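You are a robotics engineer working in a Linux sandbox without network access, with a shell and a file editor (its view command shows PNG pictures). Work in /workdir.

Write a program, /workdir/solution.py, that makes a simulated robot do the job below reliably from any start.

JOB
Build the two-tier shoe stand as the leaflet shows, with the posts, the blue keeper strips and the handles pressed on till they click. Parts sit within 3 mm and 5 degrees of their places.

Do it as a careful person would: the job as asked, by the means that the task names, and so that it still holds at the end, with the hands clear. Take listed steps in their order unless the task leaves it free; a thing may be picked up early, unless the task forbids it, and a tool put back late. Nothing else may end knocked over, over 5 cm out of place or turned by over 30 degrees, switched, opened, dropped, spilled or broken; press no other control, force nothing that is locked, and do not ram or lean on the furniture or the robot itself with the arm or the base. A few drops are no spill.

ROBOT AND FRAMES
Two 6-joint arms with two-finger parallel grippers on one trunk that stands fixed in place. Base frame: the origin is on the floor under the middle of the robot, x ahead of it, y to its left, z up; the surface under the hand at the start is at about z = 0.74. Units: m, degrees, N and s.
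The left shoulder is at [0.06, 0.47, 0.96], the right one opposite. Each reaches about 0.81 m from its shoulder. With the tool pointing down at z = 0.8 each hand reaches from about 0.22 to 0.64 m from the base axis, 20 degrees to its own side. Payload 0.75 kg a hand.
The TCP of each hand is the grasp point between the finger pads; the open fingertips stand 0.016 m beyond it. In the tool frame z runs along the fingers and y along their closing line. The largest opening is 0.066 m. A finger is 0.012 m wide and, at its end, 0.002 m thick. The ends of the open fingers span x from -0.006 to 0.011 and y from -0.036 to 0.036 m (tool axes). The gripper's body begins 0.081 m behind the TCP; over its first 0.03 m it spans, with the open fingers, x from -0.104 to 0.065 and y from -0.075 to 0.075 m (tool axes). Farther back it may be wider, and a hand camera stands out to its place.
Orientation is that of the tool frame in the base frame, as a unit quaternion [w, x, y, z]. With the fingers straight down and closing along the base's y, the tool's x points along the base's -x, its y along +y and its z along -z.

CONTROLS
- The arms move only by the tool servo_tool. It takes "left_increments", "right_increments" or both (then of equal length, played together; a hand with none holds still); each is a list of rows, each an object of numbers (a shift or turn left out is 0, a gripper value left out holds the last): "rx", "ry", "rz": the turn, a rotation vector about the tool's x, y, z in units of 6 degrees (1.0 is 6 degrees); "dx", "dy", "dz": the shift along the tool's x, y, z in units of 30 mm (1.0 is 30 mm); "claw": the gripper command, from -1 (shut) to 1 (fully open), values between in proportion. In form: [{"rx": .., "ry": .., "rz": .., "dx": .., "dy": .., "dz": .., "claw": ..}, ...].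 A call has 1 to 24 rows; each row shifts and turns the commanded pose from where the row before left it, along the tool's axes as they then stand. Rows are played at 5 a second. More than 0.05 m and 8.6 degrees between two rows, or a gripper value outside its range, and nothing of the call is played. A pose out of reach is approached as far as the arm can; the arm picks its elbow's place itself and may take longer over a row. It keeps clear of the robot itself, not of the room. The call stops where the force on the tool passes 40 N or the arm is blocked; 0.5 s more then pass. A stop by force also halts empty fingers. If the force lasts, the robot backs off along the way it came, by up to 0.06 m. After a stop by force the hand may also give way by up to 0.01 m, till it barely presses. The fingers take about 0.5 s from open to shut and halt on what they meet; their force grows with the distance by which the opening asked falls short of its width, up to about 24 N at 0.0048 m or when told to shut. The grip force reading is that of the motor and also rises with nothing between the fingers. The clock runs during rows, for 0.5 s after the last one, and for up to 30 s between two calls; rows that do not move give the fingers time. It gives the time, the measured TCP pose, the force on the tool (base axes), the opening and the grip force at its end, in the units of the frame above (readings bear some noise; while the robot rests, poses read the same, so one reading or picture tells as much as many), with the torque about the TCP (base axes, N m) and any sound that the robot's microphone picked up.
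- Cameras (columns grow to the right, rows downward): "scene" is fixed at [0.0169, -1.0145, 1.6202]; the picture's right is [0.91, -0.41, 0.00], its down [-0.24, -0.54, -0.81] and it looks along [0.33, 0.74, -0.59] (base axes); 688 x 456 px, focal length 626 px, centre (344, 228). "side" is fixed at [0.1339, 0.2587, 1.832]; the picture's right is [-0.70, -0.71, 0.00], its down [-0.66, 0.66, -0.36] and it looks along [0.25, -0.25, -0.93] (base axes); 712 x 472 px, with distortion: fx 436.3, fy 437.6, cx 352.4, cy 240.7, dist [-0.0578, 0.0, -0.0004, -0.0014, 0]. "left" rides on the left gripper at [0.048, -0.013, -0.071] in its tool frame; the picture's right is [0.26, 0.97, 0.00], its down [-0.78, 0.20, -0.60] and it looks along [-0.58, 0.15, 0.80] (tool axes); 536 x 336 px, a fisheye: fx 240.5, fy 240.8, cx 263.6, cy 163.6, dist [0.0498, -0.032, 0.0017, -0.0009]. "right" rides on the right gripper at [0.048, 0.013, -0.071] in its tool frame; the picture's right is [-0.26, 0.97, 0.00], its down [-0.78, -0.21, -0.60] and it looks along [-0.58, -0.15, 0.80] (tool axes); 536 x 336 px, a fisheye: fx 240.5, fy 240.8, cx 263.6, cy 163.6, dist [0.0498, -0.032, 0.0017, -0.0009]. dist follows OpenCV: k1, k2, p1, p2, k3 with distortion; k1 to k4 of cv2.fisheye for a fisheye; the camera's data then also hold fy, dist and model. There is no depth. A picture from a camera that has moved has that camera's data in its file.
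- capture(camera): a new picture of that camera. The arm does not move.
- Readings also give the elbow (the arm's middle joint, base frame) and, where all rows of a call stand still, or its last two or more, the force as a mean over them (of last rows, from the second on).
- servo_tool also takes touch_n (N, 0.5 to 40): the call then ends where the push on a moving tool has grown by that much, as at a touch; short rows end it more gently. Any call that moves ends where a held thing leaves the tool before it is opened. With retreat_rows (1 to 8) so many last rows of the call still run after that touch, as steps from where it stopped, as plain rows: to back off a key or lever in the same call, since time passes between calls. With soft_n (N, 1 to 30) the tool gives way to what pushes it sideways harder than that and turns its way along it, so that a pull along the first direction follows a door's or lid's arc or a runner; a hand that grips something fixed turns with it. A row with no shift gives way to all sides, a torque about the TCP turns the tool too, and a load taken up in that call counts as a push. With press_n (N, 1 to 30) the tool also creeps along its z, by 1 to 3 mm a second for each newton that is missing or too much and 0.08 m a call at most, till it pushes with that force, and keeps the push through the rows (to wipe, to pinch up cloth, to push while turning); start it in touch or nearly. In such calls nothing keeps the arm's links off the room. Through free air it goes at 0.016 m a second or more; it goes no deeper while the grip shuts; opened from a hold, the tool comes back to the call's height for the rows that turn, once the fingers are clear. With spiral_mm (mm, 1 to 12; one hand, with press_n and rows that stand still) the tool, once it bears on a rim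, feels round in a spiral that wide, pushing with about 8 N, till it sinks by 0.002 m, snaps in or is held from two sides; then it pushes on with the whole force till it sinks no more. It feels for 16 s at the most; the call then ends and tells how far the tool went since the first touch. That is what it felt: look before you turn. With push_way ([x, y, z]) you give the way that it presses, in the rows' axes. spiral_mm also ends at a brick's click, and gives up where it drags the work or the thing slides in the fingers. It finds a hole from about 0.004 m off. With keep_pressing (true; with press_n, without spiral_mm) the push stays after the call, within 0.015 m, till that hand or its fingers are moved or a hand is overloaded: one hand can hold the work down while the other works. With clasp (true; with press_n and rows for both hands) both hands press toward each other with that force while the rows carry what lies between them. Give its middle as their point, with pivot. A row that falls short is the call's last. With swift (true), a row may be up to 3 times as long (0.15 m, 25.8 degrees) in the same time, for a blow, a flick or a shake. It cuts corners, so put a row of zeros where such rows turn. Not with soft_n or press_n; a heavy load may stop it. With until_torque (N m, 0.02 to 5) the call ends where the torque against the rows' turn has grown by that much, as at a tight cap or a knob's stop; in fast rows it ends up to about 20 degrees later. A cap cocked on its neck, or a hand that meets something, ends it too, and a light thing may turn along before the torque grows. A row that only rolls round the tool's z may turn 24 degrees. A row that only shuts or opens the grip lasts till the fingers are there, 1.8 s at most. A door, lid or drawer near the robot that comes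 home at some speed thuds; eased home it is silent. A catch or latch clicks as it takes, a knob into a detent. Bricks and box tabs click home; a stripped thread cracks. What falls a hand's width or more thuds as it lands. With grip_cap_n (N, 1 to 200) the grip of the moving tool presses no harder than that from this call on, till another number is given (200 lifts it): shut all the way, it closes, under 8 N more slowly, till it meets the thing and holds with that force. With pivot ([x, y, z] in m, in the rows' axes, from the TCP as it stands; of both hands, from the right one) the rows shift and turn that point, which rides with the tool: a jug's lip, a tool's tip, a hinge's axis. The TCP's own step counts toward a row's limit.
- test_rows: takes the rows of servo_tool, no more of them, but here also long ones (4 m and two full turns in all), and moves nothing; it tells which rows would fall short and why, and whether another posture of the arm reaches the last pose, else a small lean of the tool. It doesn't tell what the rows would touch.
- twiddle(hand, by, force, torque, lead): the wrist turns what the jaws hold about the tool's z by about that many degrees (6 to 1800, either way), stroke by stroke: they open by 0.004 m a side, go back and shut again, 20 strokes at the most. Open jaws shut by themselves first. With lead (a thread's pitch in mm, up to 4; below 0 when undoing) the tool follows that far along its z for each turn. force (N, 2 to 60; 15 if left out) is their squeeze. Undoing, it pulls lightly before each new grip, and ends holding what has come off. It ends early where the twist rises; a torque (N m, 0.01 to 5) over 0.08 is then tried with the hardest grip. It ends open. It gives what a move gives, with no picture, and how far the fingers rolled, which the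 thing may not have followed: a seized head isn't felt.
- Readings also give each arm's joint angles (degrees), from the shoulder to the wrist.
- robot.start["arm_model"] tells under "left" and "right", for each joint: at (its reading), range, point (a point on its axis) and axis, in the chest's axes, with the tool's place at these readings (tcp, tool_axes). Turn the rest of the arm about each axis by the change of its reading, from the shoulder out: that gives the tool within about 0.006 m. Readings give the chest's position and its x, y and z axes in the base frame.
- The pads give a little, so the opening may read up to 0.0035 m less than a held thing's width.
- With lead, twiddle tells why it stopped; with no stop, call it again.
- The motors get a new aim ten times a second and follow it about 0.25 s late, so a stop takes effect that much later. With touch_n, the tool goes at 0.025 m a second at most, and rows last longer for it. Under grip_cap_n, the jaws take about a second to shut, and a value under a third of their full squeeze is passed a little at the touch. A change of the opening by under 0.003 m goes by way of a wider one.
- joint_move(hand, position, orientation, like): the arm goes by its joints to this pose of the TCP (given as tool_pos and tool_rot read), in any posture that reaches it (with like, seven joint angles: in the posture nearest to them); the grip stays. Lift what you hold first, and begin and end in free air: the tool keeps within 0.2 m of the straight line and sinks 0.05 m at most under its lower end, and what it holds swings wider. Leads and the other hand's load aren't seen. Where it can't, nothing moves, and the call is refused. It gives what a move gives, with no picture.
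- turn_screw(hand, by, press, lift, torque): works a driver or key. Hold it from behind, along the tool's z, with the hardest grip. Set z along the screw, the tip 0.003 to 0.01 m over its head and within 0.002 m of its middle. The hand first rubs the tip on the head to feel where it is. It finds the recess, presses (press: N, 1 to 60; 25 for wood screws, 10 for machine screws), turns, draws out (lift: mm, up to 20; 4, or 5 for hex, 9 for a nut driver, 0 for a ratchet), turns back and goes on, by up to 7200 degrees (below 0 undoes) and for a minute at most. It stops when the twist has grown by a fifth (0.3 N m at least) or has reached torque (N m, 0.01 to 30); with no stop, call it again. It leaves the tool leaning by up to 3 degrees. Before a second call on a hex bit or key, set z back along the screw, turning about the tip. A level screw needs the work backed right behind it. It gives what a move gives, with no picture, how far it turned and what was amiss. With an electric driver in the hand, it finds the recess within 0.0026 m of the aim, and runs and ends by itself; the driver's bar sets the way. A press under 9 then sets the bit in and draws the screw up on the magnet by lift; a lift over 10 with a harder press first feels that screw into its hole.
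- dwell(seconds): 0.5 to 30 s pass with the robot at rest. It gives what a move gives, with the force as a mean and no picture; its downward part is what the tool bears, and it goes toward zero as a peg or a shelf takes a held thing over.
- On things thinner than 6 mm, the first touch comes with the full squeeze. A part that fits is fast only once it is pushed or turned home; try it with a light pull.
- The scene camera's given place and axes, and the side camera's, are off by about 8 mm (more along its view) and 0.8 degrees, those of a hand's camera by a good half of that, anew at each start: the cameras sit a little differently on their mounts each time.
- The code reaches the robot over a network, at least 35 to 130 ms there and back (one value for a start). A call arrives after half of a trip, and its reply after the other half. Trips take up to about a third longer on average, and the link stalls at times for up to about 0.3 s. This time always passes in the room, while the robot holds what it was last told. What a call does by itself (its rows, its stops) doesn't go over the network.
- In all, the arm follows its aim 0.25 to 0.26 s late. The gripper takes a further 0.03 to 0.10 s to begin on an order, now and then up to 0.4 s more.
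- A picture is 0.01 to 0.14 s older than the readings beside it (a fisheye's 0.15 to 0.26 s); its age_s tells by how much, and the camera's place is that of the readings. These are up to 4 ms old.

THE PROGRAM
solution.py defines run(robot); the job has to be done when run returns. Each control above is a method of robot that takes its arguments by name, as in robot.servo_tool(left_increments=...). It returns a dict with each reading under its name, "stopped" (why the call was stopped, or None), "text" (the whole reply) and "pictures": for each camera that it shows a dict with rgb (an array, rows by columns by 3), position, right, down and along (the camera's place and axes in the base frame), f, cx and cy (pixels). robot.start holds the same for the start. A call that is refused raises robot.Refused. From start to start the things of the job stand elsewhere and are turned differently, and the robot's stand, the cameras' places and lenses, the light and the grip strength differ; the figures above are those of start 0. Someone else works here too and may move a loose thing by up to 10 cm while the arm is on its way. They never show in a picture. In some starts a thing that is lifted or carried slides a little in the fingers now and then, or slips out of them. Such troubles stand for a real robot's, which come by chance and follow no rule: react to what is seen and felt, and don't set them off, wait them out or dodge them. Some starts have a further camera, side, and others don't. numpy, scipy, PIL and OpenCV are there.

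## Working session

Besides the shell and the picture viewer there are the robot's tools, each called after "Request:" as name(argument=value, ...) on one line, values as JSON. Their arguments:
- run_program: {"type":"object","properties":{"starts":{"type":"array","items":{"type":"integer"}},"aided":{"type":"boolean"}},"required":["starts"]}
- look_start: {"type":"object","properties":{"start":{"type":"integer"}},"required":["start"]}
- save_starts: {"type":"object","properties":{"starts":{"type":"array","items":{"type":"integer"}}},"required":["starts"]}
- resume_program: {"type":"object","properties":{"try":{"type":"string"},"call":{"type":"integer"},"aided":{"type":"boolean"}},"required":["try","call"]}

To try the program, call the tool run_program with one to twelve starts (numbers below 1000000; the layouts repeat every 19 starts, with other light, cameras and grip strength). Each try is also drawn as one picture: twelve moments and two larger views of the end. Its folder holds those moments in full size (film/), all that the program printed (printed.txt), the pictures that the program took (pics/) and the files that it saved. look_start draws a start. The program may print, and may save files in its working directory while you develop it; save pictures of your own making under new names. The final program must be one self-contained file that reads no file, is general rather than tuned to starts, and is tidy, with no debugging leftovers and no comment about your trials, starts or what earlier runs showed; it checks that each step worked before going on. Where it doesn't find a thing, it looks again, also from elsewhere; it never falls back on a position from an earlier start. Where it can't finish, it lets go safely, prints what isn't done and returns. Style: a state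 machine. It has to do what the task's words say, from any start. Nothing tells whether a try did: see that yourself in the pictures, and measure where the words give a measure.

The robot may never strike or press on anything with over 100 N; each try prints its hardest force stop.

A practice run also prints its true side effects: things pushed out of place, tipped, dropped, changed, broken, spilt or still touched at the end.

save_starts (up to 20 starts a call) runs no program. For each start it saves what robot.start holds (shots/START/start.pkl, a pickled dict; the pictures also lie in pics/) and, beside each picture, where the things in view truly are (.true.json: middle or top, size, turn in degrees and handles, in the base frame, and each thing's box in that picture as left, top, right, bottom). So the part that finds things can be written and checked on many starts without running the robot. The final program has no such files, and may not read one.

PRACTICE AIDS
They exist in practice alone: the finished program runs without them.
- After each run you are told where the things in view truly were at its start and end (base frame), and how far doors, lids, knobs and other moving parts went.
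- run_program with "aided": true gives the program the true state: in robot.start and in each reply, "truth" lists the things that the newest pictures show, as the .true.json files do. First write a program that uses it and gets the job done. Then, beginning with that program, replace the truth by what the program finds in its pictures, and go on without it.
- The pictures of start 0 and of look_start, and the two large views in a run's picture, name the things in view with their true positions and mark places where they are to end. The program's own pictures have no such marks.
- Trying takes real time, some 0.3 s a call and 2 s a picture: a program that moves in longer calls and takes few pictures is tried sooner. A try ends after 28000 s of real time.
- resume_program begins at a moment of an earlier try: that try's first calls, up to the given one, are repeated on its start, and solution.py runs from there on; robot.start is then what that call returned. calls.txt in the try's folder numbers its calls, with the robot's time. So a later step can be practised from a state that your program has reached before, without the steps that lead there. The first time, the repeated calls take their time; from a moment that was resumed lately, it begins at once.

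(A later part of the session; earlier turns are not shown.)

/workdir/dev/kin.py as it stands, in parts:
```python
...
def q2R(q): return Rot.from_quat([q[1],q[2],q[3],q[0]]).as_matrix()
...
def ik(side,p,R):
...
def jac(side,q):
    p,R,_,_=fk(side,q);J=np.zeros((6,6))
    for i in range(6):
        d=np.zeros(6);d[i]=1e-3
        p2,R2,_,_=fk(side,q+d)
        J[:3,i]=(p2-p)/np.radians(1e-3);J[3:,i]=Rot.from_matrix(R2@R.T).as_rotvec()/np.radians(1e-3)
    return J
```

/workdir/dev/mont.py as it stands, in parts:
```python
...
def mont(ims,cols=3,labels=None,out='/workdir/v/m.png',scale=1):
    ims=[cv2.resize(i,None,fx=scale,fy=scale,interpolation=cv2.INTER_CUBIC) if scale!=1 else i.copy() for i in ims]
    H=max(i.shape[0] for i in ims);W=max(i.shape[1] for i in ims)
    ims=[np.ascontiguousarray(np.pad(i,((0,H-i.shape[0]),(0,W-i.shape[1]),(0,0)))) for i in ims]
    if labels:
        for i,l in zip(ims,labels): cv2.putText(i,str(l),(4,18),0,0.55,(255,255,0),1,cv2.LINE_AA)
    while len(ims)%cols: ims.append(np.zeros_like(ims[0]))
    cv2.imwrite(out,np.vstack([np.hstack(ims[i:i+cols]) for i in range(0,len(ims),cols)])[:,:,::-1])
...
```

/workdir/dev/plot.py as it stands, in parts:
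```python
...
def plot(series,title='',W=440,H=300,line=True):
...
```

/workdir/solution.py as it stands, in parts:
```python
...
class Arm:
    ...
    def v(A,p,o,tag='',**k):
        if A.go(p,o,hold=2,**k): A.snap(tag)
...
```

View /workdir/v/m.png

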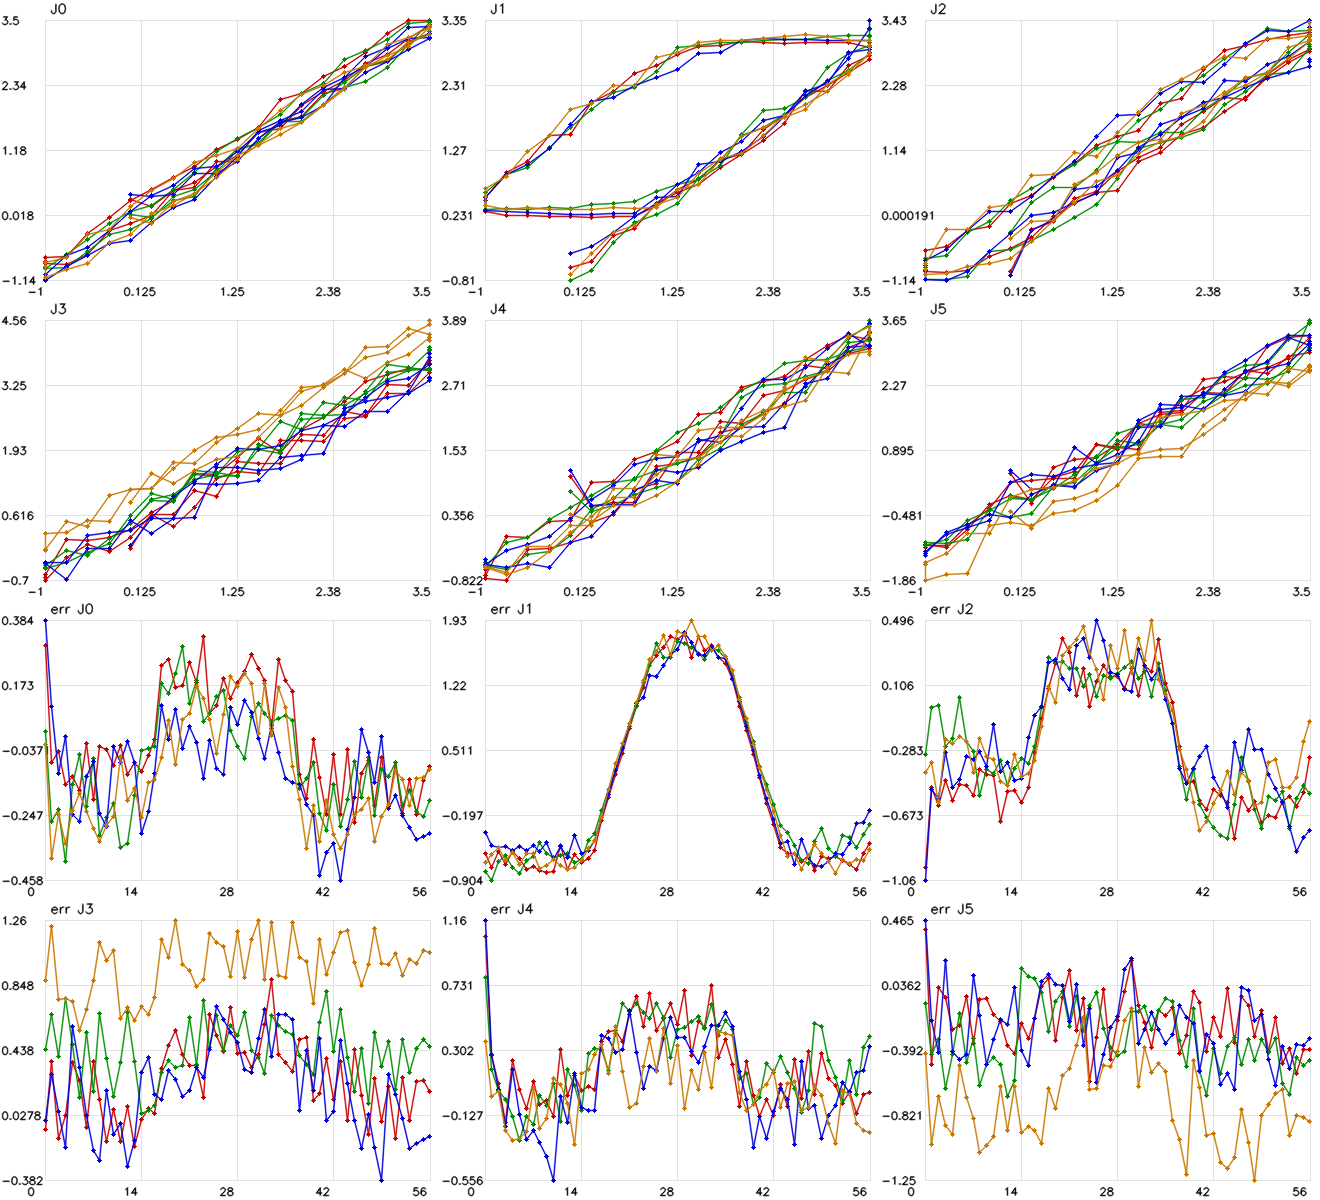

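```bash
cd /workdir/dev; cat > /tmp/a.py <<'EOF'
import sys; sys.path.insert(0,'/workdir/dev')
from kin import *; from plot import plot; from mont import mont
import pickle
np.set_printoptions(linewidth=200,suppress=True)
D=[]
for s in (0,1,10,13):
    LOG,MOV=pickle.load(open(f'/workdir/runs/004_start{s}/log.pkl','rb'))
    M=MOV[1:58]
    qc=np.array([ik('left',m[1],m[2]) for m in M]); qm=np.array([ik('left',m[3]['left_tool_pos'],q2R(m[3]['left_tool_rot'])) for m in M])
    qj=np.array([np.array(m[3]['left_joint angles'])[[0,1,3,4,5,6]] for m in M])
    tau=np.array([jac('left',q).T@np.r_[m[3]['left_contact_force'],m[3]['left_moment']] for q,m in zip(qm,M)])
    D.append((qc,(qm+qj)/2,tau))
    if s==0:
        for i in range(0,36): print((qj[i]-qc[i]).round(2),(qm[i]-qj[i]).round(2),tau[i].round(2))
mont([plot([(qm[:,j]-qc[:,j],tau[:,j]) for qc,qm,tau in D],f'tau vs err J{j}',line=False) for j in range(6)]+[plot([(np.arange(len(qc)),tau[:,j]) for qc,qm,tau in D],f'tau J{j}') for j in range(6)],3)
EOF
python3 /tmp/a.py
```

```text
[ 0.27 -0.58 -1.05 -0.04  1.11  0.41] [ 0.06 -0.07  0.11 -0.04 -0.12 -0.01] [ 0.51 -2.06 -1.89  0.07 -0.43 -0.01]
[-0.08 -0.73 -0.5   0.31  0.26 -0.44] [-0.   -0.07 -0.02  0.12  0.02 -0.09] [-0.58 -1.3  -1.33 -0.17 -0.33  0.01]
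[-0.03 -0.58 -0.65 -0.14  0.11  0.01] [-0.03 -0.03  0.06  0.04 -0.06  0.03] [-0.19 -1.73 -1.78 -0.05 -0.6   0.03]
[-0.18 -0.73 -0.5   0.11 -0.14 -0.14] [ 0.06 -0.02  0.06 -0.17 -0.07  0.2 ] [-0.39 -1.96 -1.75 -0.21 -0.49 -0.03]
[-0.13 -0.58 -0.65  0.36  0.31 -0.29] [ 0.01 -0.03  0.12  0.   -0.15  0.08] [ 0.06 -1.02 -0.34  0.01 -0.06  0.02]
[-0.18 -0.63 -0.5   0.21  0.06 -0.24] [ 0.02 -0.08  0.01  0.07 -0.04  0.02] [-0.63 -1.13 -0.85 -0.17 -0.35  0.  ]
[-0.03 -0.78 -0.55 -0.04  0.01 -0.09] [ 0.03 -0.02  0.1  -0.02 -0.19  0.11] [ 0.29 -1.6  -1.72  0.12 -0.67  0.05]
[-0.18 -0.73 -0.6   0.41  0.16 -0.34] [-0.04 -0.05  0.08 -0.08 -0.12 -0.01] [ 0.12 -1.31 -1.02 -0.04 -0.4  -0.01]
[-0.03 -0.78 -0.45  0.16  0.01 -0.09] [ 0.   -0.05  0.09 -0.07 -0.13  0.06] [-0.46 -1.05 -0.78 -0.13 -0.24  0.02]
[-0.08 -0.83 -0.4  -0.09 -0.04 -0.14] [ 0.08  0.01 -0.08 -0.1   0.02  0.18] [-0.16 -1.66 -1.57 -0.09 -0.56 -0.01]
[-0.13 -0.78 -0.45  0.16 -0.09 -0.29] [ 0.08 -0.07  0.02 -0.19 -0.1   0.27] [-0.14 -1.88 -1.96  0.01 -0.74  0.08]
[ 0.02 -0.53 -0.7  -0.19  0.26 -0.14] [-0.09 -0.   -0.04  0.1   0.1  -0.12] [-0.08 -0.97 -0.19 -0.08  0.03 -0.02]
[-0.13 -0.78 -0.55  0.06  0.01 -0.39] [ 0.02 -0.02  0.03  0.04 -0.01  0.06] [-0.01 -2.06 -1.6  -0.11 -0.4  -0.05]
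[-0.08 -0.63 -0.5  -0.19  0.16 -0.44] [ 0.   -0.   -0.06  0.04 -0.05  0.05] [-0.25 -0.99 -0.41 -0.18 -0.12 -0.09]
[-0.13 -0.68 -0.65  0.06  0.11 -0.29] [ 0.04 -0.08  0.1  -0.12 -0.14  0.15] [-0.25 -1.65 -1.83 -0.18 -0.7  -0.06]
[-0.03 -0.68 -0.55  0.06  0.11 -0.29] [-0.05  0.01  0.08  0.02 -0.1  -0.04] [-0.39 -1.59 -1.62 -0.23 -0.59 -0.07]
[-0.03 -0.58 -0.35  0.06  0.11 -0.29] [ 0.05 -0.02  0.09 -0.04 -0.13  0.21] [-0.32 -1.01 -0.29 -0.19  0.12 -0.07]
[ 0.22 -0.23 -0.1   0.31  0.36 -0.04] [ 0.03 -0.06  0.    0.03  0.    0.14] [0.13 0.24 1.8  0.13 1.07 0.03]
[0.27 0.02 0.05 0.46 0.51 0.11] [-0.03 -0.06  0.07  0.01 -0.17 -0.05] [0.24 0.62 1.52 0.21 0.94 0.09]
[ 0.12  0.27  0.2   0.61  0.46 -0.34] [ 0.08 -0.06  0.06 -0.09 -0.05  0.02] [0.17 1.19 1.9  0.14 0.99 0.04]
[ 0.17  0.52  0.35  0.46  0.41 -0.09] [-0.   -0.1   0.06 -0.1  -0.1   0.1 ] [0.06 1.57 2.36 0.18 1.12 0.1 ]
[0.22 0.77 0.3  0.41 0.56 0.06] [ 0.05 -0.07 -0.   -0.14 -0.05  0.15] [0.02 2.1  2.75 0.14 1.22 0.1 ]
[ 0.17  1.02  0.05  0.36  0.71 -0.29] [ 0.02 -0.05 -0.02 -0.04 -0.1   0.07] [-0.22  1.78  2.23 -0.02  0.9   0.  ]
[ 0.32  1.17  0.2   0.11  0.46 -0.04] [ 0.02  0.03 -0.    0.06  0.   -0.02] [0.13 2.33 1.48 0.1  0.37 0.02]
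[ 0.07  1.42 -0.05  0.66  0.71 -0.59] [ 0.02  0.01  0.05  0.01 -0.07 -0.01] [ 0.17  2.78  2.12 -0.01  0.53 -0.07]
[ 0.12  1.57  0.1   0.51  0.46 -0.34] [-0.03 -0.06  0.05  0.04 -0.06  0.07] [ 0.04  1.68  0.42  0.12 -0.07  0.06]
[ 0.17  1.62  0.25  0.46  0.51 -0.09] [ 0.05 -0.   -0.06 -0.06  0.    0.2 ] [-0.48  2.15  1.16 -0.04  0.24  0.06]
[ 0.12  1.77  0.1   0.71  0.66 -0.54] [ 0.01 -0.06  0.1  -0.01 -0.1   0.18] [0.49 2.57 2.07 0.28 0.69 0.06]
[ 0.17  1.72  0.15  0.46  0.51 -0.29] [ 0.02 -0.03  0.   -0.09 -0.08  0.19] [-0.22  2.73  2.01  0.04  0.6   0.04]
[ 0.22  1.77  0.1   0.41  0.76 -0.04] [-0.01  0.02 -0.03  0.02 -0.12  0.07] [0.56 2.58 1.94 0.29 0.6  0.06]
[0.27 1.52 0.15 0.36 0.31 0.21] [ 0.    0.    0.1  -0.06 -0.09 -0.01] [0.41 2.01 0.97 0.2  0.17 0.03]
[ 0.22  1.77  0.    0.51  0.56 -0.24] [ 0.01 -0.05  0.08 -0.21 -0.14  0.28] [0.58 2.47 1.95 0.22 0.4  0.  ]
[ 0.17  1.62  0.15  0.66  0.51 -0.29] [ 0.03 -0.06  0.14 -0.12 -0.12  0.17] [0.4  2.1  1.06 0.24 0.21 0.06]
[ 0.02  1.67  0.2   0.81  0.76 -0.34] [ 0.02 -0.04 -0.03  0.14 -0.07 -0.07] [0.35 2.7  1.87 0.23 0.49 0.04]
[ 0.27  1.52  0.35  0.46  0.31 -0.19] [-0.03 -0.02  0.05 -0.1  -0.12  0.12] [-0.49  2.29  1.23 -0.02  0.27  0.06]
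[ 0.17  1.42  0.15  0.36  0.31 -0.19] [ 0.03  0.07 -0.08 -0.    0.13  0.06] [-0.15  2.29  1.4   0.04  0.34  0.03]
```

View /workdir/v/m.png

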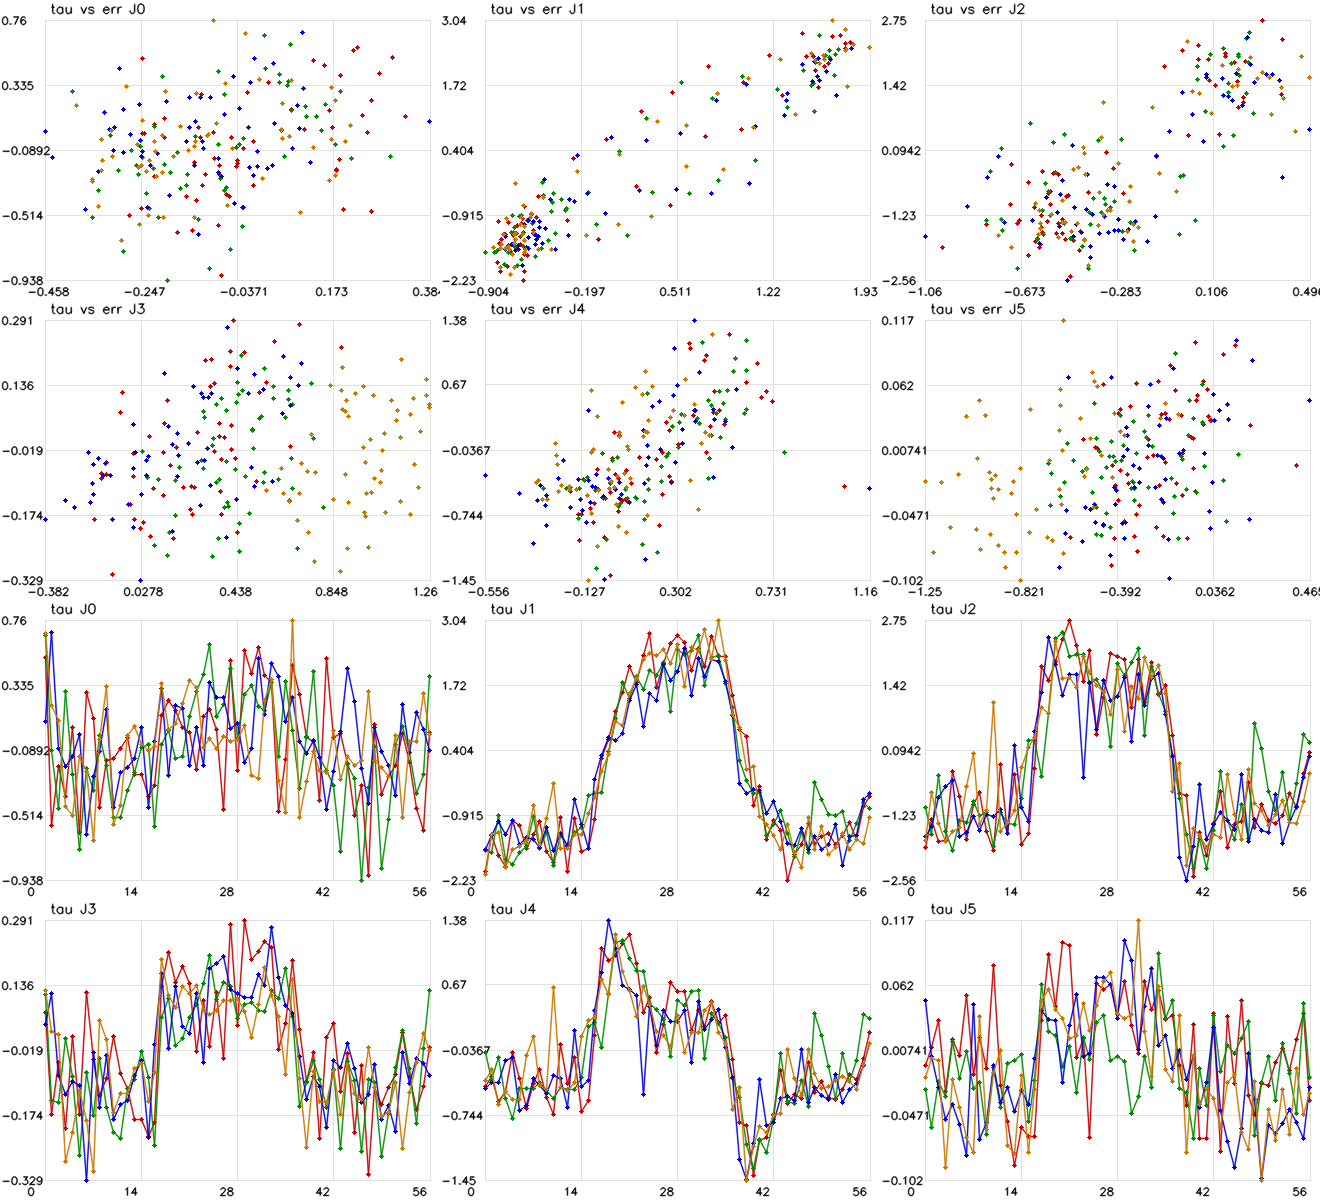

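```bash
cd /workdir/dev; cat > /tmp/a.py <<'EOF'
import sys; sys.path.insert(0,'/workdir/dev')
from kin import *; from mont import mont
import pickle,cv2
ims=[]
for s,i in ((0,-10),(1,-9),(10,-8),(13,-20)):
    LOG,MOV=pickle.load(open(f'/workdir/runs/004_start{s}/log.pkl','rb'))
    im=list(LOG[i][2]['pictures'].values())[0]['rgb']
    g=np.log(cv2.GaussianBlur(im.astype(np.float32),(0,0),0.8)+4)
    u=g[...,2]-g[...,1];v=g[...,0]-g[...,1]
    m=im.max(2)>50
    H=np.histogram2d(v[m],u[m],bins=(336,536),range=((-0.5,0.5),(-0.5,1.1)))[0]
    H=np.clip(np.log1p(H)*55,0,255).astype(np.uint8); H=np.dstack([H]*3)
    for a in np.arange(-0.4,1.1,0.2): cv2.line(H,(int((a+.5)*335),0),(int((a+.5)*335),335),(255,0,0) if abs(a)<0.01 else (70,0,0))
    for a in np.arange(-0.4,0.5,0.2): cv2.line(H,(0,int((a+.5)*336)),(535,int((a+.5)*336)),(255,0,0) if abs(a)<0.01 else (70,0,0))
    ims+=[im,np.clip(np.dstack([128+v*500,128-(u+v)*200,128+u*400]),0,255).astype(np.uint8),H]
mont(ims,3)
EOF
python3 /tmp/a.py
```

```text
(no output)
```

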